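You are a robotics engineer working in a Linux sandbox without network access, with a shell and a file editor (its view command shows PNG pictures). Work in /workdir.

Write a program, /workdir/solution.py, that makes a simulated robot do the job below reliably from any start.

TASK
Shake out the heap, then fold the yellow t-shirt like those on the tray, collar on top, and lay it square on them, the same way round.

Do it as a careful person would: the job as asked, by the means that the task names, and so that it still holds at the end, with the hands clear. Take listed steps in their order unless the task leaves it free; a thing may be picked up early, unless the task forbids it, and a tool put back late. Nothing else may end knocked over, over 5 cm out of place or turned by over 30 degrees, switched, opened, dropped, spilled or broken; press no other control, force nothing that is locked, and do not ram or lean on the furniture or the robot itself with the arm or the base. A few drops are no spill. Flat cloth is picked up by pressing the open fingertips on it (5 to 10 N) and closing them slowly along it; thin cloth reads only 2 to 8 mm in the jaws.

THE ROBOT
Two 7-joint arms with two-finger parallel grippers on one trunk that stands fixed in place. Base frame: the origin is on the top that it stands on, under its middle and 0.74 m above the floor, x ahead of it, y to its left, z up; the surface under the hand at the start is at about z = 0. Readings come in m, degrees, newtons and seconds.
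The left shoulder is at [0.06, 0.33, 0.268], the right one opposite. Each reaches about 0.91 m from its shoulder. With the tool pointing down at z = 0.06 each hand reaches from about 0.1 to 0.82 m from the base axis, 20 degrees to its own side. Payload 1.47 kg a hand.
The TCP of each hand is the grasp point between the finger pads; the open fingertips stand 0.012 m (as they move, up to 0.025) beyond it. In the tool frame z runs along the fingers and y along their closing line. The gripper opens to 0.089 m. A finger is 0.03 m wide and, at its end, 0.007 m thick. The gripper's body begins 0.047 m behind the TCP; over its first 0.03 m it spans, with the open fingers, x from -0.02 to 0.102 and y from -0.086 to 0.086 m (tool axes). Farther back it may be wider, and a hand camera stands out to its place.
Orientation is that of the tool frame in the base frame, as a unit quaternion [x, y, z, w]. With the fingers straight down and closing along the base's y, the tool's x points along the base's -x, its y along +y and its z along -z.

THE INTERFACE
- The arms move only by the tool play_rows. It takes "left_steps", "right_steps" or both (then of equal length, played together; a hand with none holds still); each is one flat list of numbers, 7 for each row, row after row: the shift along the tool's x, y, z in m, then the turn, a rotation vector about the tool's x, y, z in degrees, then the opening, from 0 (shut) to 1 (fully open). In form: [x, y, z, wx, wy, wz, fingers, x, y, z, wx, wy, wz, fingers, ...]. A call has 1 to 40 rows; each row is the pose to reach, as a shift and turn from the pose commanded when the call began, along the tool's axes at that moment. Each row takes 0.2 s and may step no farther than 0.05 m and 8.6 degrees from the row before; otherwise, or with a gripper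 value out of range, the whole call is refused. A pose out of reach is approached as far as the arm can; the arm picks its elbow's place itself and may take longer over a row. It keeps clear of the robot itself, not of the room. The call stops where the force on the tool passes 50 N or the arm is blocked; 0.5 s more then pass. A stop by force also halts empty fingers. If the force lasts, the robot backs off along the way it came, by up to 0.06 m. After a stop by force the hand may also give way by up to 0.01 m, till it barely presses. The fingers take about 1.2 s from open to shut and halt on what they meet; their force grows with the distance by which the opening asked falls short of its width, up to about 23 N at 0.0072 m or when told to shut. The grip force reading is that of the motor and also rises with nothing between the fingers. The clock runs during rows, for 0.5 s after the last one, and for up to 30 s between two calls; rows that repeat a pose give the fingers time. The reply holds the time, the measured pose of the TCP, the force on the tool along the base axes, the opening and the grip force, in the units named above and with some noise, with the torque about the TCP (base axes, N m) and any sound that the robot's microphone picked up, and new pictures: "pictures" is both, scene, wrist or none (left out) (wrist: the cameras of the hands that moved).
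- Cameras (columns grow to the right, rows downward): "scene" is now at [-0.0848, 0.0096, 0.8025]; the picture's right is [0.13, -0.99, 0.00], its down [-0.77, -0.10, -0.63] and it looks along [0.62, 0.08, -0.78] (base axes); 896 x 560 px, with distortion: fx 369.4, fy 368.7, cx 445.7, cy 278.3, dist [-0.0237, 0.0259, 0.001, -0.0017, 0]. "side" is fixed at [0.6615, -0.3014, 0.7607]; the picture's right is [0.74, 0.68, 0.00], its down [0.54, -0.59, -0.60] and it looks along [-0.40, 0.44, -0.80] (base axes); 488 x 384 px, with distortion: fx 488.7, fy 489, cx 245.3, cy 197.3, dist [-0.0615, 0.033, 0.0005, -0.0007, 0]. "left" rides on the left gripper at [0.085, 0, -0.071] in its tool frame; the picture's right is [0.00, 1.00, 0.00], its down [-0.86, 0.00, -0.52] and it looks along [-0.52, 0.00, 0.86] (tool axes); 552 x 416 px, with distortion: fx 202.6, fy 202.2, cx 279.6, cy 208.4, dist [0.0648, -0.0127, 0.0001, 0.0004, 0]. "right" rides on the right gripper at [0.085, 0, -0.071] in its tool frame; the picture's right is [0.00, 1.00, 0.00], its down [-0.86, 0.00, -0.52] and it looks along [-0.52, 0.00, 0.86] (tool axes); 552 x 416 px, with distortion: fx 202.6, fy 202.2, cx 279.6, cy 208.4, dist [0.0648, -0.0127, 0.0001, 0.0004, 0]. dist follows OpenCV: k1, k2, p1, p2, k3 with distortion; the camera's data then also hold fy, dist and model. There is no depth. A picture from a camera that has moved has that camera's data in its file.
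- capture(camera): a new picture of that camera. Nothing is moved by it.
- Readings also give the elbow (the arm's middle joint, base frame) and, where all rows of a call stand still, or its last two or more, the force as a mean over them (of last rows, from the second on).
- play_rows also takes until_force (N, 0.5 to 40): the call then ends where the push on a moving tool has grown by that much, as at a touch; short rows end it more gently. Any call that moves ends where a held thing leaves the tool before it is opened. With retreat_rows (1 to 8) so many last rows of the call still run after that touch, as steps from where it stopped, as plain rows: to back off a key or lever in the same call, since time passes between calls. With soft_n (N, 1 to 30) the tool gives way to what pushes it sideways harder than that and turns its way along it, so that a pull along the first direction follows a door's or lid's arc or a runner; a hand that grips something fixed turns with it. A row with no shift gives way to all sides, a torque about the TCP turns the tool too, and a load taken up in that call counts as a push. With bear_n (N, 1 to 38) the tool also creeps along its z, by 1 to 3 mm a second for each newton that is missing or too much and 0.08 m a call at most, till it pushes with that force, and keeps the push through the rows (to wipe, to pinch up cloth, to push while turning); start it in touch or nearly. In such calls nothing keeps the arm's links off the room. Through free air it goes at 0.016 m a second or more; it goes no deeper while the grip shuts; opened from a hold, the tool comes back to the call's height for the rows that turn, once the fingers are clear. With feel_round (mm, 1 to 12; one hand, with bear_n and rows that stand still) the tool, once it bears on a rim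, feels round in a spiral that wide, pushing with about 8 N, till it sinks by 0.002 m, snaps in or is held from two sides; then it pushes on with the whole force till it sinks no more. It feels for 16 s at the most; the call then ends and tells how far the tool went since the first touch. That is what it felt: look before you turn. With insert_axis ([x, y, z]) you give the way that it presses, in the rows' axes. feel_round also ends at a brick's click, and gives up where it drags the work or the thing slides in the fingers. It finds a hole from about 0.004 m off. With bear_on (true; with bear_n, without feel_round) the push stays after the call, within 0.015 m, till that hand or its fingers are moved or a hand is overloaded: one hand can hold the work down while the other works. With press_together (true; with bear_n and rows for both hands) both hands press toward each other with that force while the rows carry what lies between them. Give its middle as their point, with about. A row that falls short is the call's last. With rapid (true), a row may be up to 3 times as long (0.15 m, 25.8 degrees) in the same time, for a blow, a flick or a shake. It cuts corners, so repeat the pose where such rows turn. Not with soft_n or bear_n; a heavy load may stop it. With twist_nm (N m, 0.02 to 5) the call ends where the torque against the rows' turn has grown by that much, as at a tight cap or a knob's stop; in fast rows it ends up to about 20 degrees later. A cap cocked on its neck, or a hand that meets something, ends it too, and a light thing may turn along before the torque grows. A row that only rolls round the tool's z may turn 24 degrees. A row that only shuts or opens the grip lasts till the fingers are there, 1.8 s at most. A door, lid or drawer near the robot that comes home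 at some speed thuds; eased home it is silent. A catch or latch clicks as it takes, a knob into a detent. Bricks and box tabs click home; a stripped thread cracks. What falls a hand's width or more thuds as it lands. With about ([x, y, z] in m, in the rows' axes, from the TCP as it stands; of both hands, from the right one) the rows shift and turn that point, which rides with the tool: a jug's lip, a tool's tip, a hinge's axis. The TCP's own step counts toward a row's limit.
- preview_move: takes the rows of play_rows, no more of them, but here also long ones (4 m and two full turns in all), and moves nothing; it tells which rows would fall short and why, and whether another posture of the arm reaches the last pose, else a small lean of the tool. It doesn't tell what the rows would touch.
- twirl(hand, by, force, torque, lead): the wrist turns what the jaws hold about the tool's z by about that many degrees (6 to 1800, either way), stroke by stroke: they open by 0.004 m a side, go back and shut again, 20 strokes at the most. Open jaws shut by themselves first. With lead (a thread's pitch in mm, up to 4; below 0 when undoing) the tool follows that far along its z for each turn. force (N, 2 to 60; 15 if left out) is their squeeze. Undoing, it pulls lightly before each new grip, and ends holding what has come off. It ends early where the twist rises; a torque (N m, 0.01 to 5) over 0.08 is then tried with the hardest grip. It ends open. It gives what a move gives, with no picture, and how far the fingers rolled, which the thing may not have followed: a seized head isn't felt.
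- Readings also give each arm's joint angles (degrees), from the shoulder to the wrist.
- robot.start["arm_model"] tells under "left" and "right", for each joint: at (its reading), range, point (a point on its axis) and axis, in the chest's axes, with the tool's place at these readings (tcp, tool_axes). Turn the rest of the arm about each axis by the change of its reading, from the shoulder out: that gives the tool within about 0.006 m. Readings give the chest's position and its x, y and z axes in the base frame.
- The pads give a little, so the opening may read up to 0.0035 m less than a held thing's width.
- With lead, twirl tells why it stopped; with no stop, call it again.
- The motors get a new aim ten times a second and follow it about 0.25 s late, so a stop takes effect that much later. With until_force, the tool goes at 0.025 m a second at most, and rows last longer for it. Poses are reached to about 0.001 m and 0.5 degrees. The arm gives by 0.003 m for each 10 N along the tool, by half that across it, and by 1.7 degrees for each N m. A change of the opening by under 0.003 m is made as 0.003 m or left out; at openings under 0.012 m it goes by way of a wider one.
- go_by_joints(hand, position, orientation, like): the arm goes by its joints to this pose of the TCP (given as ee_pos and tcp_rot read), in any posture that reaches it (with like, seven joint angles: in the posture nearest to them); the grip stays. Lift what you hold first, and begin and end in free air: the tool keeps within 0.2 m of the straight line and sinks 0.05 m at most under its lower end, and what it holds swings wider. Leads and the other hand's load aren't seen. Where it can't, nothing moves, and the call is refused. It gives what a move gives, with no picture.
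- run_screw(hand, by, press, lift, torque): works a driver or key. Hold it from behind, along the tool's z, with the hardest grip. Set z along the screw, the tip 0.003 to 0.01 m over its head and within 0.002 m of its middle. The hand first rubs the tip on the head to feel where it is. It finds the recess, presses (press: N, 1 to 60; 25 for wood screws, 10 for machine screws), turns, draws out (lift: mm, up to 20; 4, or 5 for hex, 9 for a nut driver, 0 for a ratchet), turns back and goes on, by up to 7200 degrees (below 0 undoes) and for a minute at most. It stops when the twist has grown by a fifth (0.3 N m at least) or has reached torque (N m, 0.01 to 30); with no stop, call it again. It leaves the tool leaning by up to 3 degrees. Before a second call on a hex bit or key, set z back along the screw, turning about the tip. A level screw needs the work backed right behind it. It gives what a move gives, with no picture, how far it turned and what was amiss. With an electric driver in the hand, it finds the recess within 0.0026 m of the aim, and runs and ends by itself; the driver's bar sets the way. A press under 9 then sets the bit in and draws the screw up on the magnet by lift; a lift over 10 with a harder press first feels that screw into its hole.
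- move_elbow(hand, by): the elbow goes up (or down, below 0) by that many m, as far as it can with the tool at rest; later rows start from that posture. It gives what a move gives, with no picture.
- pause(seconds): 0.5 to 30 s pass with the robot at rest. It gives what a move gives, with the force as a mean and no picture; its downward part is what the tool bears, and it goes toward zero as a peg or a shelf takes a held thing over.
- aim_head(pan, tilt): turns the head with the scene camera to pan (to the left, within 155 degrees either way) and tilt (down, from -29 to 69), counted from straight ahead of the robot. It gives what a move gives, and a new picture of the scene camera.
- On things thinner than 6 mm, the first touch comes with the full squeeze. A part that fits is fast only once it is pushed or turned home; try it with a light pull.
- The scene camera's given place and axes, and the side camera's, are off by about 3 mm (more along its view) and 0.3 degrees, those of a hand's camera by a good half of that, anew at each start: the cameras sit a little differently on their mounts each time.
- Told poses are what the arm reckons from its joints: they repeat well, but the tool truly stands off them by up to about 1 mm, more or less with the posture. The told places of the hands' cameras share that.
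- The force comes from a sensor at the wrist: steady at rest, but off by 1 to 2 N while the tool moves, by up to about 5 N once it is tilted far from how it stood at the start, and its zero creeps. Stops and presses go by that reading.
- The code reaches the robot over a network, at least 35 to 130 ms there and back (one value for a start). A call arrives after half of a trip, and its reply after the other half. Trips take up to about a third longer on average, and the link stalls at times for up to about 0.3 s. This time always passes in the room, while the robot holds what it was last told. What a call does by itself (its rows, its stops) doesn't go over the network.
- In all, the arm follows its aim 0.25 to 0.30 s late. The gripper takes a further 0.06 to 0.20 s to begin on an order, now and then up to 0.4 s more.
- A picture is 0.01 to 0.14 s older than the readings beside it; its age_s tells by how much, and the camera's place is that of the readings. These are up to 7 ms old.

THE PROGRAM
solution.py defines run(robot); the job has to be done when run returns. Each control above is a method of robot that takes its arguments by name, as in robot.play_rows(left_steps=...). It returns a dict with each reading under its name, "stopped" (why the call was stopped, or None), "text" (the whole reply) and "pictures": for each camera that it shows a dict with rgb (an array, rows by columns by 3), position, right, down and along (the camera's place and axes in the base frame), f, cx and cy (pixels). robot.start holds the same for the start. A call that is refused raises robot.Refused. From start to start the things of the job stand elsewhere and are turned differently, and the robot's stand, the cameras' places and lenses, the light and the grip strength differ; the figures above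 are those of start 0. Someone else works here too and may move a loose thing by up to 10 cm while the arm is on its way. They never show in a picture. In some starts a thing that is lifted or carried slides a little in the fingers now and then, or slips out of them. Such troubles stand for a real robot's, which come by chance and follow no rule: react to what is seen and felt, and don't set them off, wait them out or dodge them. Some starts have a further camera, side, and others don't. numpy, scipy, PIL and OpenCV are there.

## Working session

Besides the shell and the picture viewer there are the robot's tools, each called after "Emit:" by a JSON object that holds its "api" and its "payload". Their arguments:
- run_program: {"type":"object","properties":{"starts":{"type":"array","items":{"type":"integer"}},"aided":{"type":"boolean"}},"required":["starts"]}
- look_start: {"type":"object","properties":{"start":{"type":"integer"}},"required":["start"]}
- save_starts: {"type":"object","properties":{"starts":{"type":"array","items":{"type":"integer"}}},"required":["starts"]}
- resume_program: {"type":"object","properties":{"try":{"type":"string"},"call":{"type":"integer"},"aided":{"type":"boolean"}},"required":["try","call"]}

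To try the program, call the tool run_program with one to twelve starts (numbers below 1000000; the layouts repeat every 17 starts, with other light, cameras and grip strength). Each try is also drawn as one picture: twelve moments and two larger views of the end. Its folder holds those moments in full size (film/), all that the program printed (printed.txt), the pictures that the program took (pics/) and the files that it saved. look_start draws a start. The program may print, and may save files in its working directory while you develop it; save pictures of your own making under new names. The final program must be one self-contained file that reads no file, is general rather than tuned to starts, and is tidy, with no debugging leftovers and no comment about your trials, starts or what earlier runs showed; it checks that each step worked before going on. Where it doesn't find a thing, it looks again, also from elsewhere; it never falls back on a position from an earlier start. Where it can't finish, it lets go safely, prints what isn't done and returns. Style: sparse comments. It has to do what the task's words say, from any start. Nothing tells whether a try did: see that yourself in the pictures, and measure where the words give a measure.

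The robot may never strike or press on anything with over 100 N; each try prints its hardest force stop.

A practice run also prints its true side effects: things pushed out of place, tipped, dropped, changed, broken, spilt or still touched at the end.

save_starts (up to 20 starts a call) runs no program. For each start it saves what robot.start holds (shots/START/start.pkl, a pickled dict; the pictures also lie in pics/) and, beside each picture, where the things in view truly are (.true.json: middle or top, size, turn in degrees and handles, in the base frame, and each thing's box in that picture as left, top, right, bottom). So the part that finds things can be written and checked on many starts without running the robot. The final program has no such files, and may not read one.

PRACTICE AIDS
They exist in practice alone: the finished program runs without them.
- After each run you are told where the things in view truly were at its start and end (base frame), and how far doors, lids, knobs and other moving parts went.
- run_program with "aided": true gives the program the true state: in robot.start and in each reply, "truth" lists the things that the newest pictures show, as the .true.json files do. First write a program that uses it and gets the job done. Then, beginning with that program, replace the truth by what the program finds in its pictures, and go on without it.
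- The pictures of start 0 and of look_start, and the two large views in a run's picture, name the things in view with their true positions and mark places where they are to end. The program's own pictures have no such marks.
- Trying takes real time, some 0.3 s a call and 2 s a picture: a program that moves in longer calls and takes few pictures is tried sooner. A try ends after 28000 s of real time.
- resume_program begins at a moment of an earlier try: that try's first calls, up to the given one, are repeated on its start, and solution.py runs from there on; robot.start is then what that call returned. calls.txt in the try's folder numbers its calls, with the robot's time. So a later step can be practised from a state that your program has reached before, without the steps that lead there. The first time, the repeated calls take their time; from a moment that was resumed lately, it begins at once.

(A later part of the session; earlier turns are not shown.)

```bash
cd /workdir; ls; wc -l src/*.py; cat build.py; cat src/a_base.py src/b_see.py
```

```text
__pycache__
build.py
geo.py
kin.py
lib.py
mont.py
pics
prog.py
room.py
runs
shots
show.py
solution.py
src
start0
t1.py
t2.py
t3.py
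t_arm.py
t_ctl.py
tail.py
   73 src/a_base.py
  132 src/b_see.py
   67 src/c_arm.py
  115 src/d_room.py
  137 src/e_plan.py
  171 src/f_arms.py
  170 src/g_carry.py
  150 src/h_shirt.py
  307 src/i_job.py
 1322 total
import glob,sys,re
def build(final=False,tail=None,skip=()):
    s=''.join(open(f).read() for f in sorted(glob.glob('/workdir/src/*.py')) if not any(k in f for k in skip))
    if final:
        s=''.join(l for l in s.splitlines(True) if '# DEV' not in l); s=re.sub(r'\n{4,}','\n\n\n',s)
    if tail: s+='\n\n'+open(tail).read()
    return s
if __name__=='__main__':
    a=sys.argv[1:]
    open('/workdir/prog.py','w').write(build())
    if a: open('/workdir/solution.py','w').write(build(a[0]=='final',a[1] if len(a)>1 else None))
"""Shake out a t-shirt, fold it like those on the tray and lay it on them."""
import collections
import itertools

import cv2
import numpy as np
from scipy import ndimage, optimize
from scipy.spatial.transform import Rotation

HANDS = ("left", "right")
OTHER = {"left": "right", "right": "left"}
SIDE = {"left": 1, "right": -1}
UP = np.array([0.0, 0.0, 1.0])
INFEASIBLE = 200
TRAVEL_HEIGHT = 0.15


class Setback(Exception):
    """A step did not work out; the shirt has to be looked at anew."""


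class Moved(Exception):
    """A thing is no longer where it was seen."""


class Hopeless(Exception):
    """The job cannot be finished."""


def log(*a): open("log.txt", "a").write(" ".join(str(np.round(x, 3).tolist() if isinstance(x, (np.ndarray, float)) else x) for x in a) + "\n")  # DEV


def norm(v):
    return np.linalg.norm(v, axis=-1)


def dot(a, b):
    return (a * b).sum(-1)


def unit(v):
    return v / np.maximum(norm(v), 1e-9)[..., None]


def heading(degrees):
    return np.stack([np.cos(np.radians(degrees)), np.sin(np.radians(degrees))], -1)


def bearing(v):
    return np.degrees(np.arctan2(v[..., 1], v[..., 0]))


def wrap(degrees):
    return (degrees + 180) % 360 - 180


def at(xy, z):
    xy = np.asarray(xy, float)[..., :2]
    return np.concatenate([xy, np.broadcast_to(z, xy.shape[:-1])[..., None]], -1)


def turned(points, degrees):
    c, s = heading(degrees)
    return np.asarray(points) @ np.array([[c, s], [-s, c]])


def short_of(value, limit):
    return np.maximum(limit - value, 0)


def segment_distance(points, a, b):
    t = np.clip(dot(points - a, b - a) / dot(b - a, b - a), 0, 1)
    return norm(points - a - t[..., None] * (b - a))


# ---------------------------------------------------------------- pictures

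def project(picture, points):
    """Pixel columns and rows of base-frame points; far outside for those not in view."""
    rays = points - picture["position"]
    depth = rays @ picture["along"]
    x, y = (rays @ picture[axis] / np.maximum(depth, 1e-3) for axis in ("right", "down"))
    k1, k2, p1, p2, k3 = picture.get("dist", [0] * 5)
    r2 = x * x + y * y
    radial = np.polyval([k3, k2, k1, 1], np.minimum(r2, 3.5))
    pixels = np.stack([(x * radial + 2 * p1 * x * y + p2 * (r2 + 2 * x * x)) * picture["f"] + picture["cx"],
                       (y * radial + p1 * (r2 + 2 * y * y) + 2 * p2 * x * y) * picture.get("fy", picture["f"])
                       + picture["cy"]], -1)
    return np.where(((depth > 0.01) & (r2 < 3.5))[..., None], pixels, -1e4).astype(np.float32)


def sample(image, pixels):
    """Values of an image at an array of pixels, not a number outside it."""
    return cv2.remap(image, pixels.astype(np.float32), None, cv2.INTER_LINEAR, borderValue=[np.nan] * 3)


def colours(picture):
    """Logarithms of red over green, of blue over green, and of the brightness."""
    red, green, blue = cv2.split(np.log(cv2.GaussianBlur(picture["rgb"].astype(np.float32), (0, 0), 0.7) + 4))
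    return cv2.merge([red - green, blue - green, green])


def find_wall(picture):
    """Bearing and distance of the table's back edge, where the wood meets the wall, and how clear it is."""
    tints = colours(picture)
    warmth = cv2.GaussianBlur(tints[..., 0] - tints[..., 1], (0, 0), 1.0)
    depths, sideways = np.arange(0.25, 1.1, 0.004), np.arange(-1.1, 1.1, 0.01)

    def edge(facing):
        points = depths[:, None, None] * heading(facing) + sideways[:, None] * heading(facing - 90)
        s = sample(warmth, project(picture, at(points, 0)))
        step = np.minimum(s[:-6] - s[6:], 2 * np.minimum(s[2:-4] - s[4:-2], 0.15))
        clarity = np.nan_to_num(np.clip(step, -0.1, 0.3)).sum(1) * 0.01
        return clarity.max(), facing, depths[3 + clarity.argmax()]

    rough = max(map(edge, np.arange(-21, 68, 1.5)))[1]
    return max(map(edge, rough + np.arange(-1.5, 1.6, 0.25)))


class View:
    """A picture redrawn as if seen from straight above, for things at a given height."""

    def __init__(self, picture, centre, half, height, cell=0.002):
        self.picture, self.height, self.cell = picture, height, cell
        self.origin = np.asarray(centre[:2], float) - half
        count = int(2 * half / cell)
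        self.points = self.origin + cell * np.stack(np.meshgrid(np.arange(count), np.arange(count)), -1)
        tints = colours(picture)
        redness, blueness = tints[..., 0], tints[..., 1]
        wood = blueness[(redness > 0.14) & (blueness > -0.6) & (blueness < -0.1)]
        limit = (np.median(wood) if wood.size > 500 else -0.29) - 0.33
        self.tints = sample(tints, project(picture, at(self.points, height)))
        redness, blueness, brightness = cv2.split(self.tints)
        self.yellow = (blueness < limit) & (redness > -0.05) & (redness < 0.85) & (brightness > 3)

    def pixels(self, points):
        return (points - self.origin) / self.cell

    def values(self, image, points):
        return sample(image.astype(np.float32), self.pixels(points).reshape(-1, points.shape[-2], 2)).reshape(
            points.shape[:-1] + image.shape[2:])

    def covered(self, corners):
        """What a convex body with these corners hides."""
        eye = np.asarray(self.picture["position"])
        shadow = eye + (corners - eye) * (eye[2] - self.height) / (eye[2] - corners[:, 2:])
        mask = np.zeros(self.yellow.shape, np.uint8)
        return cv2.fillConvexPoly(mask, cv2.convexHull(self.pixels(shadow[:, :2]).round().astype(np.int32)), 1) > 0

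    def blobs(self, ignore=False, least=0.004):
        """Masks of the yellow things, largest first."""
        mask = ndimage.binary_opening(self.yellow & ~np.asarray(ignore), np.ones((3, 3)))
        labels, count = ndimage.label(ndimage.binary_fill_holes(ndimage.binary_closing(mask, iterations=2)))
        areas = np.bincount(labels.ravel(), minlength=count + 1)[1:] * self.cell ** 2
        return [labels == k + 1 for k in np.argsort(-areas) if areas[k] > least]


FLAGS = np.array([[0.002, 0.056], [-0.001, 0.028], [-0.003, 0], [-0.001, -0.028], [0.002, -0.056]])
FLAG_TINTS = np.array([[0.6, 0.6, -0.6], [-0.3, 1.0, -0.6], [-0.22, 0.95, 0.2], [-0.45, 0.45, -0.25], [0.6, 0.6, -0.6]])


def find_bunting(view, mask):
    """The place of the print's row of flags, pointing to the collar, and the share of them that is seen."""
    tints = np.nan_to_num(view.tints - np.nanmedian(view.tints[mask], axis=0))
    tints[..., 2] -= cv2.medianBlur(np.clip(tints[..., 2] * 60 + 128, 0, 255).astype(np.uint8), 21) / 60 - 128 / 60
    inside = ndimage.binary_erosion(mask, iterations=2)
    likeness = []
    for tint in FLAG_TINTS:
        amount = tints @ tint / (tint @ tint)
        stray = norm(tints - amount[..., None] * tint) / norm(tint)
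        likeness.append(cv2.GaussianBlur((np.clip(amount - 1.5 * stray, 0, 0.6) * inside).astype(np.float32), (0, 0), 1.5))

    def score(places):
        flags = placed(FLAGS, places)
        return sum(np.sqrt(np.nan_to_num(view.values(image, flags[:, k:k + 1]))[:, 0] / 0.45)
                   for k, image in enumerate(likeness)) / len(FLAGS)

    seeds = [(view.points[point], k) for k, image in enumerate(likeness[:4]) for point in strongest(image)]
    places = np.array([np.r_[point - turned(FLAGS[k], angle), angle] for point, k in seeds for angle in range(0, 360, 5)])
    best = places[score(places).argmax()]
    places = best + np.array(list(itertools.product(*[np.linspace(-0.005, 0.005, 11)] * 2, range(-5, 6))))
    scores = score(places)
    return places[scores > scores.max() - 0.01].mean(0), scores.max()


def strongest(image, count=3):
    peaks = np.argwhere(image == ndimage.maximum_filter(image, 7))
    return [tuple(peak) for peak in peaks[np.argsort(-image[tuple(peaks.T)])[:count]]]


def find_tray(picture, guess, reach=0.03):
    """The place of the tray's rim near a guess, and how clearly it stands out from the wood."""
    view = View(picture, guess, 0.25, 0.011, 0.001)
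    paleness = cv2.GaussianBlur(np.clip(view.tints[..., 2], 3.3, None) - 2 * view.tints[..., 0], (0, 0), 0.8)
    paleness[view.yellow] = np.nan
    run, ones = np.linspace(-0.92, 0.92, 24), np.ones(24)
    edges = np.array([np.c_[ones, run], np.c_[-ones, run], np.c_[run, ones], np.c_[run, -ones]]).reshape(-1, 2)
    inner, outer = (edges * (TRAY_HALF + margin) for margin in (-0.0025, 0.0025))
    best = np.asarray(guess, float)
    for shift, turn in ((reach, 260 * reach), (0.004, 1.5)):
        places = best + np.array(list(itertools.product(*[np.linspace(-shift, shift, 17)] * 2, np.linspace(-turn, turn, 13))))
        steps = view.values(paleness, placed(inner, places)) - view.values(paleness, placed(outer, places))
        scores = np.nan_to_num(np.tanh(steps / 0.45)).reshape(len(places), 4, -1).mean(-1)
        best, sides = places[scores.sum(1).argmax()], scores[scores.sum(1).argmax()]
    return best, sides
```

```bash
cd /workdir; cat src/c_arm.py src/d_room.py src/e_plan.py
```

```text
# ---------------------------------------------------------------- arm model

UPPER_ARM, FOREARM = (0.293, 0.0525), (0.3425, 0.0775)
WRIST_BACK, WRIST_OUT = 0.247, 0.076
LINK_RADII = np.array([0.058, 0.056, 0.056, 0.058, 0.055, 0.052, 0.044, 0.044, 0.047, 0.047,
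                       0.046, 0.044, 0.044, 0.03, 0.03, 0.026, 0.028, 0.016])
HAND_LINKS, ROLLING_LINKS = slice(10, None), slice(13, 17)
TIP = 0.024
LEANS = np.vstack([[0, 0]] + [size * heading(np.arange(n) * 360 / n) for size, n in ((12, 8), (24, 12), (36, 12))])


def tool_frames(yaw, lean):
    """Tool axes (columns) for a camera bearing and a level vector by which the fingers lean."""
    lean = np.asarray(lean, float)
    yaw = np.broadcast_to(yaw, lean.shape[:-1])
    x = at(heading(yaw), 0)
    upright = np.stack([x, np.cross(-UP, x), np.broadcast_to(-UP, x.shape)], -1)
    tip = Rotation.from_rotvec(np.cross(-UP, at(lean, 0)).reshape(-1, 3), degrees=True)
    return tip.as_matrix().reshape(upright.shape) @ upright


class Posture:
    """Elbow-up postures of one arm for any number of tool poses."""

    def __init__(self, hand, shoulder, tcp, axes):
        x, y, z = axes[..., 0], axes[..., 1], axes[..., 2]
        upper, fore = np.hypot(*UPPER_ARM), np.hypot(*FOREARM)
        upper_kink, fore_kink = np.arctan2(*UPPER_ARM[::-1]), np.arctan2(*FOREARM[::-1])
        back = tcp - WRIST_BACK * z
        forearm = unit(at(tcp - shoulder, 0))
        for _ in range(6):
            out = unit(forearm - dot(forearm, z)[..., None] * z)
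            wrist = back - WRIST_OUT * out
            reach = wrist - shoulder
            ahead = unit(at(reach, 0))
            span = np.clip(norm(reach), 0.08, upper + fore - 1e-3)
            inner = np.arccos((upper ** 2 + fore ** 2 - span ** 2) / (2 * upper * fore))
            pitch = np.arctan2(norm(reach[..., :2]), reach[..., 2]) - np.arccos(
                (upper ** 2 + span ** 2 - fore ** 2) / (2 * upper * span))

            def along(angle):
                return np.sin(angle)[..., None] * ahead + np.cos(angle)[..., None] * UP

            fore_pitch = pitch + np.pi - inner + fore_kink
            forearm = along(fore_pitch)
        elbow = shoulder + upper * along(pitch)
        across = np.cross(UP, ahead)
        hinge = np.cross(out, z)
        mirror = -SIDE[hand]
        self.joints = np.stack([
            mirror * bearing(ahead), np.degrees(pitch - upper_kink), 0 * pitch,
            np.degrees(fore_pitch - pitch + upper_kink),
            mirror * np.degrees(np.arctan2(dot(np.cross(across, hinge), forearm), dot(across, hinge))),
            np.degrees(np.arccos(np.clip(dot(forearm, z), -1, 1))),
            mirror * np.degrees(np.arctan2(dot(np.cross(out, x), z), dot(out, x)))], -1)
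        self.spare = upper + fore - norm(reach)
        self.radius = np.where(dot(ahead, tcp - shoulder) > 0, 1, -1) * norm(reach[..., :2])
        outward = SIDE[hand] * across
        self.links = np.stack([
            shoulder - 0.065 * outward, shoulder + 0.13 * along(pitch - upper_kink) - 0.025 * outward,
            shoulder + 0.22 * along(pitch - upper_kink), elbow, elbow + 0.065 * outward,
            wrist - 0.28 * forearm + 0.03 * outward, wrist - 0.19 * forearm, wrist - 0.11 * forearm,
            wrist - 0.04 * forearm - 0.035 * SIDE[hand] * hinge, wrist,
            back, tcp - 0.185 * z, tcp - 0.125 * z, tcp - 0.07 * z + 0.03 * y, tcp - 0.07 * z - 0.03 * y,
            tcp + 0.09 * x - 0.08 * z, tcp - 0.05 * x - 0.125 * z, tcp], -2)


# ---------------------------------------------------------------- room

RAIL_DEPTH, RAIL_BOTTOM = 0.085, 0.375
HEAD_POST = np.array([[0, 0, 0], [-0.085, 0, 0.8]])
TRAY_HALF = np.array([0.15, 0.1225])


def strain(value, comfortable, limit):
    """0 while the value is comfortable, 1 at its limit."""
    return np.maximum((value - comfortable) / (limit - comfortable), 0)


def worst(*strains):
    return np.max(np.broadcast_arrays(*strains), axis=0)


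def price(strains):
    return strains ** 2 + INFEASIBLE * (strains > 1)


def local(points, place):
    """Table points in the frame of a place (x, y, bearing)."""
    return turned(points[..., :2] - place[:2], -place[2])


def placed(points, places):
    """Points given in the frame of one or many places, on the table."""
    ahead = heading(places[..., None, 2])
    points = np.asarray(points, float)
    return places[..., None, :2] + points[..., :1] * ahead + points[..., 1:2] * ahead[..., ::-1] * [-1, 1]


def patch(back, front, half_width):
    """Points that cover a rectangle."""
    along = np.linspace(back, front, int((front - back) / 0.05) + 2)
    across = np.linspace(-half_width, half_width, int(half_width / 0.025) + 2)
    return np.array(list(itertools.product(along, across)))


TRAY_CORNERS = TRAY_HALF * np.array(list(itertools.product((-1, 1), repeat=2)))
TRAY_AREA = patch(-TRAY_HALF[0], *TRAY_HALF)
TRAY_EDGE = TRAY_AREA[np.isclose(np.abs(TRAY_AREA), TRAY_HALF).any(1)]


def box_distance(points, place, half):
    over = np.abs(local(points, place)) - half
    return norm(np.maximum(over, 0)) + np.minimum(over.max(-1), 0)


class Room:
    """The walls, the robot's own fixed parts and the tray."""

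    def __init__(self, shoulders, facing, depth):
        self.shoulders, self.facing, self.depth = shoulders, facing, depth
        self.normal, self.rightward = heading(facing), heading(facing - 90)
        self.left_end = shoulders["left"][:2] @ self.rightward - 0.08
        self.right_end = 0.85
        self.tray = None
        self.tables = {}

    def azimuth(self, hand, points):
        return bearing(points[..., :2] - self.shoulders[hand][:2])

    def crowding(self, points, tray=True):
        """Strain of table points that something is to lie on."""
        sideways = points @ self.rightward
        gaps = [self.depth - points @ self.normal, self.right_end - sideways, sideways - self.left_end + 0.02,
                norm(points - [0.015, 0]) - 0.07, points[..., 0] + 0.3]
        gaps += [norm(points - shoulder[:2]) - 0.075 for shoulder in self.shoulders.values()]
        if tray and self.tray is not None:
            gaps.append(box_distance(points, self.tray, TRAY_HALF) - 0.01)
        return strain(np.min(gaps, axis=0), 0.03, 0)

    def posture(self, hand, poses):
        axes = tool_frames(poses[..., 3], poses[..., 4:])
        return Posture(hand, self.shoulders[hand], poses[..., :3] - TIP * axes[..., 2], axes)

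    def arm_strain(self, hand, posture, any_roll=False):
        links, joints = posture.links, posture.joints
        to_wall = self.depth - links[..., :2] @ self.normal
        gaps = np.min([
            to_wall, np.hypot(np.maximum(to_wall - RAIL_DEPTH, 0), short_of(links[..., 2], RAIL_BOTTOM)),
            self.right_end - links[..., :2] @ self.rightward, segment_distance(links, *HEAD_POST) - 0.05,
            norm(links - [0.045, 0, 0.09]) - 0.045], axis=0)
        grip = links[..., HAND_LINKS, :]
        own = [segment_distance(grip, at(s, 0), s) - 0.06 for s in self.shoulders.values()]
        own += [norm(grip - links[..., k:k + 1, :]) - LINK_RADII[k] for k in range(3)]
        gaps[..., HAND_LINKS] = np.minimum(gaps[..., HAND_LINKS], np.min(own, axis=0))
        gaps -= LINK_RADII
        if any_roll:
            gaps[..., ROLLING_LINKS] = 1
        return worst(
            strain(gaps.min(-1), 0.04, 0.012), strain(posture.spare, 0.04, 0.012),
            strain(posture.radius, 0.12, 0.05), strain(np.abs(joints[..., 0]), 140, 165),
            strain(joints[..., 1], -80, -105), strain(joints[..., 3], 158, 173),
            strain(np.abs(joints[..., 4]), 70, 120), strain(joints[..., 5], 28, 12),
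            0 if any_roll else strain(np.abs(joints[..., 6]), 120, 150))

    def effort(self, hand, tips):
        """A quick estimate of what it costs a hand to be at these points."""
        origin, cell = np.array([-0.3, -0.9, 0]), np.array([0.04, 0.04, 0.15])
        if hand not in self.tables:
            grid = origin + cell * np.moveaxis(np.indices((28, 36, 5)), 0, -1)
            best = np.full(grid.shape[:-1], 4.0)
            near = norm(grid - self.shoulders[hand]) < 0.9
            poses = np.zeros((near.sum(), len(LEANS), 6))
            poses[..., :3], poses[..., 4:] = grid[near][:, None], LEANS
            cost = self.arm_strain(hand, self.posture(hand, poses), True) ** 2 + (norm(LEANS) / 45) ** 2
            cost[(grid[near][:, None, 2] == 0) & (norm(LEANS) > 13)] = 4
            best[near] = np.minimum(cost.min(-1), 4)
            self.tables[hand] = best + strain(norm((grid - self.shoulders[OTHER[hand]])[..., :2]), 0.33, 0.15) ** 2
        index = np.moveaxis((tips - origin) / cell, -1, 0)
        return ndimage.map_coordinates(self.tables[hand], index, order=1, mode="nearest")


# ---------------------------------------------------------------- planning

# A pose is the fingertips' x, y, z, the bearing of the hand's camera and the lean of the fingers.
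# A waypoint adds how far the planner may change that lean, along and across the camera's bearing.
FIXED, ON_TABLE, SLIGHT, MODEST, FREE = (0, 0), (13, 0), (13, 13), (25, 25), (37, 37)


def waypoints(tips, yaw, leeway, lean=(0, 0)):
    tips = np.atleast_2d(tips)
    way = np.zeros((len(tips), 8))
    way[:, :3], way[:, 3], way[:, 4:6], way[:, 6:] = tips, yaw, lean, leeway
    return way


def staying(pose, count=1):
    return np.tile(np.r_[pose[:6], FIXED], (count, 1))


def subdivided(ways, step, turn):
    """The hands' ways in equally many short steps, and where their original points went."""
    changes = [np.diff(way, axis=0) for way in ways.values()]
    counts = np.max([np.maximum(norm(d[:, :3]) / step, (np.abs(d[:, 3]) + norm(d[:, 4:6])) / turn)
                     for d in changes], axis=0)
    marks = np.r_[0, np.cumsum(np.maximum(np.ceil(counts), 1))].astype(int)
    steps = np.arange(marks[-1] + 1)
    return {hand: np.stack([np.interp(steps, marks, column) for column in way.T], -1)
            for hand, way in ways.items()}, marks


class Choices:
    """The leans that one hand may take at each of its waypoints, with their prices."""

    def __init__(self, room, hand, way):
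        allowed = (np.abs(LEANS) <= way[:, None, 6:] + 1e-6).all(-1)
        point, lean = np.nonzero(allowed)
        poses = way[point, :6]
        poses[:, 4:] += placed(LEANS, at(0 * way[:, :2], way[:, 3]))[point, lean]
        posture = room.posture(hand, poses)
        cost = price(room.arm_strain(hand, posture)) + (norm(LEANS[lean]) / 45) ** 2
        self.poses, self.links, self.cost = [], [], []
        for k in range(len(way)):
            here = np.flatnonzero(point == k)
            here = here[cost[here] < cost[here].min() + INFEASIBLE / 2]
            self.poses.append(poses[here])
            self.links.append(posture.links[here].astype(np.float32))
            self.cost.append(cost[here])
        self.least = sum(c.min() for c in self.cost)

    def changes(self, k):
        swing = norm(self.poses[k - 1][:, None, 4:] - self.poses[k][:, 4:])
        return (swing / 35) ** 2 + 2 * (swing > 26)


def arm_gap(left, right):
    """Least distance between the arms for each pair of their postures."""
    reach = [norm(links - links[:1]).max(0) + LINK_RADII for links in (left, right)]
    a, b = np.nonzero(norm(left[0][:, None] - right[0]) - reach[0][:, None] - reach[1] < 0.04)
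    if not len(a):
        return np.ones((len(left), len(right)))
    p, q = left[:, a].transpose(1, 0, 2), right[:, b].transpose(1, 0, 2)
    squares = dot(p, p)[:, :, None] + dot(q, q)[:, None] - 2 * p @ q.transpose(0, 2, 1)
    return (np.sqrt(np.abs(squares)) - (LINK_RADII[a] + LINK_RADII[b]).astype(np.float32)[:, None, None]).min(0)


def best_leans(left, right):
    """The cheapest poses of both hands along their ways, by dynamic programming."""
    total, trail = 0, []
    for k in range(len(left.cost)):
        if k:
            by_left = total[:, None, :] + left.changes(k)[:, :, None]
            by_right = by_left.min(0)[:, :, None] + right.changes(k)
            trail.append((by_left.argmin(0), by_right.argmin(1)))
            total = by_right.min(1)
        near = strain(arm_gap(left.links[k], right.links[k]), 0.035, 0.008)
        total = total + left.cost[k][:, None] + right.cost[k] + price(near)
    picks = [np.unravel_index(total.argmin(), total.shape)]
    for from_left, from_right in reversed(trail):
        i, j = picks[0]
        picks.insert(0, (from_left[i, from_right[i, j]], from_right[i, j]))
    return total.min(), {hand: np.array([poses[pick[n]] for poses, pick in zip(choices.poses, picks)])
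                         for n, (hand, choices) in enumerate(zip(HANDS, (left, right)))}


class Plan:
    """Poses for both hands; each may be rolled by any of the given angles all along its way."""

    def __init__(self, room, ways, rolls=None):
        ways, self.marks = subdivided(ways, 0.09, 25)
        options = [[Choices(room, hand, ways[hand] + np.eye(8)[3] * roll) for roll in (rolls or {}).get(hand, [0])]
                   for hand in HANDS]
        self.cost, self.poses = np.inf, None
        for left, right in sorted(itertools.product(*options), key=lambda pair: pair[0].least + pair[1].least):
            if left.least + right.least < min(self.cost, np.inf if self.poses is None else INFEASIBLE):
                cost, poses = best_leans(left, right)
                if cost < self.cost:
                    self.cost, self.poses = cost, poses
        self.feasible = self.cost < INFEASIBLE

    def pose(self, hand, key):
        return self.poses[hand][self.marks[key]]

    def leg(self, first, last):
        return {hand: poses[self.marks[first] + 1:self.marks[last] + 1] for hand, poses in self.poses.items()}


def travel_way(room, hand, start, goal):
    """Eight waypoints through free air: up, across and down, never winding the wrist through its stop."""
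    share = np.linspace(0, 1, 6)[:, None]
    ends = np.array([start[:3], goal[:3]])
    if np.allclose(start, goal):
        return staying(start, 8)
    if norm(ends[0, :2] - ends[1, :2]) > 0.04:
        ends[:, 2] = np.maximum(ends[:, 2], TRAVEL_HEIGHT)
    tips = ends[0] + share * (ends[1] - ends[0])
    base, azimuths = room.shoulders[hand][:2], room.azimuth(hand, ends)
    if abs(azimuths[1] - azimuths[0]) > 60:
        radii = norm(ends[:, :2] - base)
        tips[:, :2] = base + (radii[0] + share * np.diff(radii)) * heading(azimuths[0] + share[:, 0] * np.diff(azimuths))
    rolls = wrap(np.array([start[3], goal[3]]) - azimuths)
    way = waypoints(np.vstack([start[:3], tips, goal[:3]]), 0, FREE)
    way[:, 3] = room.azimuth(hand, way) + rolls[0] + np.r_[0, share[:, 0], 1] * np.diff(rolls)
    way[:2, 4:], way[-2:, 4:] = np.r_[start[4:6], FIXED], np.r_[goal[4:6], FIXED]
    way[1, 6:] = way[-2, 6:] = SLIGHT
    return way


def plan_travel(room, starts, goals):
    """Both hands at once where that is easy, else one after the other."""
    ways = {hand: travel_way(room, hand, starts[hand], goals.get(hand, starts[hand])) for hand in HANDS}
    plans = [Plan(room, ways)]
    for first in HANDS if len(goals) == 2 and not plans[0].feasible else ():
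        second = OTHER[first]
        plans.append(Plan(room, {first: np.vstack([ways[first], staying(ways[first][-1], 7)]),
                                 second: np.vstack([staying(ways[second][0], 7), ways[second]])}))
    return min(plans, key=lambda plan: plan.cost)
```

```bash
cd /workdir; cat src/f_arms.py src/g_carry.py
```

```text
# ---------------------------------------------------------------- moving

class Arms:
    """Plays planned poses on the robot and checks that they are reached."""

    def __init__(self, robot, room):
        self.robot, self.room, self.reading = robot, room, robot.start
        self.opening = {hand: 1.0 for hand in HANDS}
        self.rest = {hand: self.resting_pose(hand) for hand in HANDS}

    def resting_pose(self, hand):
        """Drawn in above the table, as far out of the head's view as the walls allow."""
        azimuths = SIDE[hand] * np.arange(10, -60, -5)
        tips = at(self.room.shoulders[hand][:2] + 0.21 * heading(azimuths), 0.28)
        poses = waypoints(tips, azimuths, FIXED)[:, :6]
        cost = price(self.room.arm_strain(hand, self.room.posture(hand, poses))) + 0.02 * np.arange(len(poses))
        return poses[cost.argmin()]

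    def frame(self, hand):
        return np.array(self.reading[hand + "_ee_pos"], float), Rotation.from_quat(self.reading[hand + "_tcp_rot"])

    def pose(self, hand):
        tcp, rotation = self.frame(hand)
        x, _, z = rotation.as_matrix().T
        lean = unit(z[:2]) * np.degrees(np.arccos(np.clip(-z[2], -1, 1)))
        along = tool_frames(0, lean).T @ x
        return np.r_[tcp + TIP * z, -bearing(along), lean]

    def poses(self):
        return {hand: self.pose(hand) for hand in HANDS}

    def holds(self, hand):
        return self.reading[hand + "_gripper_width"] > 0.0012

    def check_hold(self, hands):
        if not all(self.holds(hand) for hand in hands):
            raise Setback("the cloth is not in the fingers")

    def play(self, poses, step=0.045, linger=0, **options):
        """Goes through these poses; tells whether something stopped the hands."""
        ways = {}
        for hand, way in poses.items():
            way = np.vstack([self.pose(hand), np.atleast_2d(way)[:, :6]])
            way[0, 3] = way[1, 3] + wrap(way[0, 3] - way[1, 3])
            ways[hand] = way
        ways, _ = subdivided(ways, step, 8)
        ways = {hand: np.vstack([way[1:]] + [way[-1:]] * linger) for hand, way in ways.items()}
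        for first in range(0, len(next(iter(ways.values()))), 40):
            part = {hand: way[first:first + 40] for hand, way in ways.items()}
            self.call(self.robot.play_rows, **{hand + "_steps": self.rows(hand, way) for hand, way in part.items()},
                      **options)
            if "until_force" in options and self.reading["stopped"]:
                return True
            for hand, way in part.items():
                miss = self.pose(hand) - way[-1]
                if "bear_n" not in options and (norm(miss[:3]) > 0.025 or abs(wrap(miss[3])) + norm(miss[4:]) > 15):
                    log("short", hand, miss, self.reading["text"][:600])  # DEV
                    raise Setback(f"the {hand} hand did not get where it should")
        return False

    def rows(self, hand, way):
        tcp, rotation = self.frame(hand)
        axes = tool_frames(way[:, 3], way[:, 4:])
        shifts = rotation.inv().apply(way[:, :3] - TIP * axes[..., 2] - tcp)
        turns = (rotation.inv() * Rotation.from_matrix(axes)).as_rotvec(degrees=True)
        return np.c_[shifts, turns, np.broadcast_to(self.opening[hand], len(way))].ravel().tolist()

    def call(self, control, **arguments):
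        try:
            self.reading = control(**arguments)
        except self.robot.Refused as refusal:
            raise Setback(f"a move was refused ({refusal})")
        for h in HANDS:  # DEV
            if h + "_steps" in arguments or arguments.get("hand") == h:  # DEV
                log("   ", h[0], self.reading["t"], np.round(self.pose(h)[:3], 3), self.pose(h)[3:].round().astype(int), "F", self.reading[h + "_force"], "w", self.reading[h + "_gripper_width"], [round(v) for v in self.reading[h + "_joint angles"]], (self.reading["stopped"] or "")[:90])  # DEV

    def still_rows(self, openings, **options):
        steps = [value for opening in openings for value in [0.0] * 6 + [float(opening)]]
        self.call(self.robot.play_rows, **{hand + "_steps": steps for hand in options.pop("hands")}, **options)

    def set_opening(self, hands, opening):
        self.opening.update({hand: opening for hand in hands})
        self.still_rows([opening], hands=hands)

    def pinch(self, hands):
        """Presses the open fingertips on the cloth and closes them slowly along it."""
        opening = self.opening[hands[0]]
        self.opening.update({hand: 0.0 for hand in hands})
        self.still_rows([opening] * 3 + [opening / 2, 0], hands=hands, bear_n=7)

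    def settle(self, hand, tolerance=14):
        """Brings the arm back to its elbow-up posture, from which it drifts as it moves."""
        pose = self.pose(hand)
        if np.abs(self.room.posture(hand, pose).joints - self.reading[hand + "_joint angles"]).max() > tolerance:
            self.by_joints(hand, pose)

    def by_joints(self, hand, pose):
        axes = tool_frames(pose[3], pose[4:])
        self.call(self.robot.go_by_joints, hand=hand, position=(pose[:3] - TIP * axes[:, 2]).tolist(),
                  orientation=Rotation.from_matrix(axes).as_quat().tolist(), like=self.room.posture(hand, pose).joints.tolist())

    def travel(self, goals, opening=None):
        plan = plan_travel(self.room, self.poses(), goals)
        log("  travel", round(plan.cost, 1))  # DEV
        if opening is not None:
            self.opening.update({hand: opening for hand in goals})
        self.play({hand: plan.poses[hand][1:] for hand in goals})
        for hand in goals:
            self.settle(hand)

    def let_go(self, hands):
        """Opens just enough not to push the cloth about, and rises off it."""
        self.set_opening(hands, 0.35)
        self.play({hand: raised(self.pose(hand), 0.07) for hand in hands})

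    def resting(self, hand):
        return norm(self.pose(hand)[:3] - self.rest[hand][:3]) < 0.02

    def park(self, hands=HANDS):
        goals = {hand: self.rest[hand] for hand in hands if not self.resting(hand)}
        if goals:
            self.travel(goals)

    def draw_in(self):
        """From any posture: first away from the walls, then into the resting posture."""
        for hand in HANDS:
            pose, rest = self.pose(hand), self.rest[hand]
            try:
                self.play({hand: np.r_[rest[:2] + 0.03 * heading(rest[3] - SIDE[hand] * 45), rest[2:3], pose[3:]]})
            except Setback:
                pass
            self.by_joints(hand, rest)

    def withdraw(self):
        """Lets go of whatever the hands hold, as low as is safe, and parks them."""
        holding = [hand for hand in HANDS if self.opening[hand] == 0]
        try:
            if holding:
                self.play({hand: raised(self.pose(hand), -np.clip(self.pose(hand)[2] - 0.2, 0, 0.2)) for hand in holding})
        except Setback:
            pass
        try:
            self.set_opening(HANDS, 0.6)
            self.park()
        except Setback:
            self.draw_in()

    def shake(self, hands):
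        top = {hand: self.pose(hand) for hand in hands}
        self.play({hand: [raised(pose, -0.12), pose] * 3 for hand, pose in top.items()}, step=0.14, linger=3, rapid=True)

    def stretch(self, widest):
        """Draws the hands apart till the cloth between them is taut; gives their distance."""
        def apart(gap):
            poses = self.poses()
            line = poses["left"][:3] - poses["right"][:3]
            return {hand: pose + np.r_[SIDE[hand] * unit(line) * (gap - norm(line)) / 2, 0, 0, 0]
                    for hand, pose in poses.items()}

        if self.gap() < widest and self.play(apart(widest), step=0.02, until_force=2.5):
            self.play(apart(self.gap() - 0.01))
        return self.gap()

    def gap(self):
        return norm(self.pose("left")[:3] - self.pose("right")[:3])


def raised(pose, height):
    return pose + np.eye(6)[2] * height


# ---------------------------------------------------------------- carrying cloth

HOVER, PINCH, HANG = 0, 1, 7


def crossing(left, right):
    """Price of two hands standing behind each other, or on each other's side."""
    return strain(unit(left - right)[..., 1], 0.6, -0.6) ** 2


def pair_effort(room, points):
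    """What it costs to pinch these pairs of table points, with whichever hand suits each."""
    return np.min([room.effort("left", at(points[..., k, :], 0)) + room.effort("right", at(points[..., 1 - k, :], 0))
                   + crossing(points[..., k, :], points[..., 1 - k, :]) for k in (0, 1)], axis=0)


def places_on_table(room):
    deep, wide, angle = np.meshgrid(room.depth - np.arange(0.03, 0.7, 0.02), np.arange(room.left_end, room.right_end, 0.04),
                                    room.facing + np.arange(-180, 180, 15), indexing="ij")
    centres = deep.reshape(-1, 1) * room.normal + wide.reshape(-1, 1) * room.rightward
    return at(centres, angle.ravel())[room.crowding(centres, tray=False) < 1]


class Carry:
    """Pinching the cloth at one or two points, letting it hang, and laying it down at a place.

    The profile lists distances ahead of that place and heights; ahead is the bearing, on the cloth
    as it lies now, that is to point the way the hands move as they lay it.
    """

    def __init__(self, points, closings, ahead, profile, footprint, gap=None, height=0.008, rise=0.6, leeway=FREE,
                 on_tray=False):
        self.points, self.closings, self.ahead = np.atleast_2d(points), closings, ahead
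        self.profile, self.footprint = np.array(profile, float), footprint
        self.height, self.rise, self.leeway, self.on_tray = height, rise, leeway, on_tray
        self.span = norm(self.points[0] - self.points[-1])
        self.gap = self.span if gap is None else gap
        self.start = np.r_[self.points.mean(0), ahead]
        self.sides = np.sign(local(self.points, self.start)[:, 1]) * (len(self.points) - 1)
        self.assignments = [HANDS, HANDS[::-1]] if len(self.points) == 2 else [(hand,) for hand in HANDS]

    def laying_tips(self, n, places, gap):
        across = np.full(len(self.profile), self.sides[n] * gap / 2)
        return at(placed(np.c_[self.profile[:, 0], across], places), self.profile[:, 1])

    def laying_way(self, n, place, gap):
        tips = self.laying_tips(n, place, gap)
        way = waypoints(np.vstack([tips, tips[-1] + 0.07 * UP]), 0, self.leeway)
        way[-2:, 6:] = np.minimum(self.leeway, MODEST)
        return way

    def with_yaw(self, room, hand, way, yaw, turns):
        """Two hands turn with the cloth between them; a single one just keeps its wrist still."""
        if len(self.points) == 1:
            turns = room.azimuth(hand, way) - room.azimuth(hand, way[0])
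        way[:, 3] = yaw + turns
        return way

    def plan(self, room, rest, hands, place):
        share = np.linspace(0, 1, HANG - PINCH)
        turns = wrap(place[2] - self.ahead) * np.clip((share - self.rise / 2) / (1 - self.rise / 2), 0, 1)
        hang = placed([[self.profile[0, 0], 0]], place)[0]
        middles = at(self.start[:2] + share[:, None] * (hang - self.start[:2]), self.ahead + turns)
        heights = np.interp(share, [0, self.rise], [self.height + 0.09, self.profile[0, 1]])
        ways = {}
        for n, hand in enumerate(hands):
            point = self.points[n]
            lifted = placed([[0, self.sides[n] * min(self.span, self.gap) / 2]], middles)[:, 0]
            way = np.vstack([waypoints([at(point, self.height + 0.08), at(point, self.height)], 0, ON_TABLE),
                             waypoints(at(lifted, heights), 0, self.leeway), self.laying_way(n, place, self.gap)])
            ways[hand] = self.with_yaw(room, hand, way, 90, np.r_[0, 0, turns, [turns[-1]] * (len(self.profile) + 1)])
        rolls = {hand: np.r_[self.closings[n], np.add(self.closings[n], 180)] for n, hand in enumerate(hands)}
        return Plan(room, {hand: ways.get(hand, staying(rest[hand], len(way))) for hand in HANDS}, rolls)

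    def plan_laying(self, room, poses, hands, place):
        gap = norm(poses[hands[0]][:3] - poses[hands[-1]][:3])
        ways = {hand: staying(pose, len(self.profile) + 2) for hand, pose in poses.items()}
        for n, hand in enumerate(hands):
            ways[hand][1:] = self.laying_way(n, place, gap)
            self.with_yaw(room, hand, ways[hand], poses[hand][3], 0)
        return Plan(room, ways)

    def estimates(self, room, hands, places):
        tips = {hand: self.laying_tips(n, places, self.gap) for n, hand in enumerate(hands)}
        cost = sum(room.effort(hand, tips[hand]).max(-1) + room.effort(hand, at(self.points[n:n + 1], 0))
                   for n, hand in enumerate(hands))
        if len(hands) == 2:
            cost += crossing(tips["left"][:, -1], tips["right"][:, -1]) + (wrap(places[:, 2] - self.ahead) / 100) ** 2
            cost += crossing(*(self.points[hands.index(hand)] for hand in HANDS))
        return cost + 0.5 * norm(places[:, :2] - self.start[:2])

    def choose(self, room, rest, places, extra=0, follow_up=None, tries=24):
        """The hands, the place and the plan that suit best, or None."""
        extra = extra + np.zeros(len(places))
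        kept = (extra < 4) & (np.abs(wrap(places[:, 2] - self.ahead)) < (110 if len(self.points) == 2 else 181))
        places, extra = places[kept], extra[kept]
        if not len(places):
            return None
        costs = np.array([self.estimates(room, hands, places) + extra for hands in self.assignments])
        kept = costs.min(0) < costs.min() + 8
        places, costs = places[kept], costs[:, kept]
        costs += price(room.crowding(placed(self.footprint, places), not self.on_tray).max(-1))
        found = []
        for _ in range(tries):
            which, k = np.unravel_index(costs.argmin(), costs.shape)
            if costs[which, k] >= INFEASIBLE or len(found) == 3:
                break
            hands, place = self.assignments[which], places[k]
            plan = self.plan(room, rest, hands, place)
            cost = plan.cost + (follow_up(place) if follow_up and plan.feasible else 0)
            if cost < INFEASIBLE:
                found.append(Choice(cost / len(plan.poses["left"]) + costs[which, k], self, hands, place, plan))
            likeness = np.exp(-(norm(places[:, :2] - place[:2]) / 0.06) ** 2 - (wrap(places[:, 2] - place[2]) / 20) ** 2)
            costs[which] += 0.8 * likeness + 0.05 * (cost >= INFEASIBLE)
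            costs[which, k] = INFEASIBLE
        return cheapest(found)


Choice = collections.namedtuple("Choice", "cost carry hands place plan")


def cheapest(choices):
    return min(filter(None, choices), key=lambda choice: choice.cost, default=None)


# ---------------------------------------------------------------- the tray by its rim

RIM, RIM_LEAN, RIM_HEIGHT = 0.1475, 18, 0.0065


def rim_way(trays, end, height):
    """A hand on the rim at one end of the tray, leaning away from the pile."""
    trays = np.atleast_2d(trays)
    tips = at(placed([[end * RIM, 0]], trays)[:, 0], height)
    return waypoints(tips, trays[:, 2] + 90, FIXED, -end * RIM_LEAN * heading(trays[:, 2]))


def tray_paths(start, goal):
    """Straight and bowed ways from one place to another."""
    share = np.linspace(0, 1, 9)[:, None]
    shift = np.r_[goal[:2] - start[:2], wrap(goal[2] - start[2])]
    for bow, pace in itertools.product((0, -0.15, 0.15, -0.3, 0.3, -0.45, 0.45), (1, 2, 0.5)):
        path = start + np.c_[share, share, share ** pace] * shift
        path[:, :2] += 4 * share * (1 - share) * bow * turned(shift[:2], 90)
        yield path, abs(bow) + 0.1 * abs(np.log(pace))


Haul = collections.namedtuple("Haul", "cost hand end path plan")


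def plan_haul(room, rest, start, goal, keep_clear=None):
    """How to slide the tray from one place to another past everything else, or None."""
    paths = []
    for path, cost in tray_paths(start, goal):
        tight = room.crowding(placed(TRAY_EDGE, path), tray=False).max(-1)
        if keep_clear is not None:
            tight = np.maximum(tight, [strain(box_distance(keep_clear, place, TRAY_HALF).min(), 0.04, 0.012) for place in path])
        if tight.max() <= max(1, tight[0] + 0.2, tight[-1] + 0.2):
            paths.append((cost + (tight ** 2).mean(), path))
    hauls = []
    for cost, path in sorted(paths, key=lambda item: item[0])[:4]:
        for hand, end in itertools.product(HANDS, (1, -1)):
            way = np.vstack([rim_way(path[0], end, 0.11), rim_way(path, end, RIM_HEIGHT), rim_way(path[-1], end, 0.11)])
            if room.effort(hand, way[:, :3]).max() < 3.9:
                plan = Plan(room, {hand: way, OTHER[hand]: staying(rest[OTHER[hand]], len(way))}, {hand: [0, 180]})
                if plan.feasible:
                    hauls.append(Haul(cost + plan.cost / len(way), hand, end, path, plan))
    return cheapest(hauls)
```

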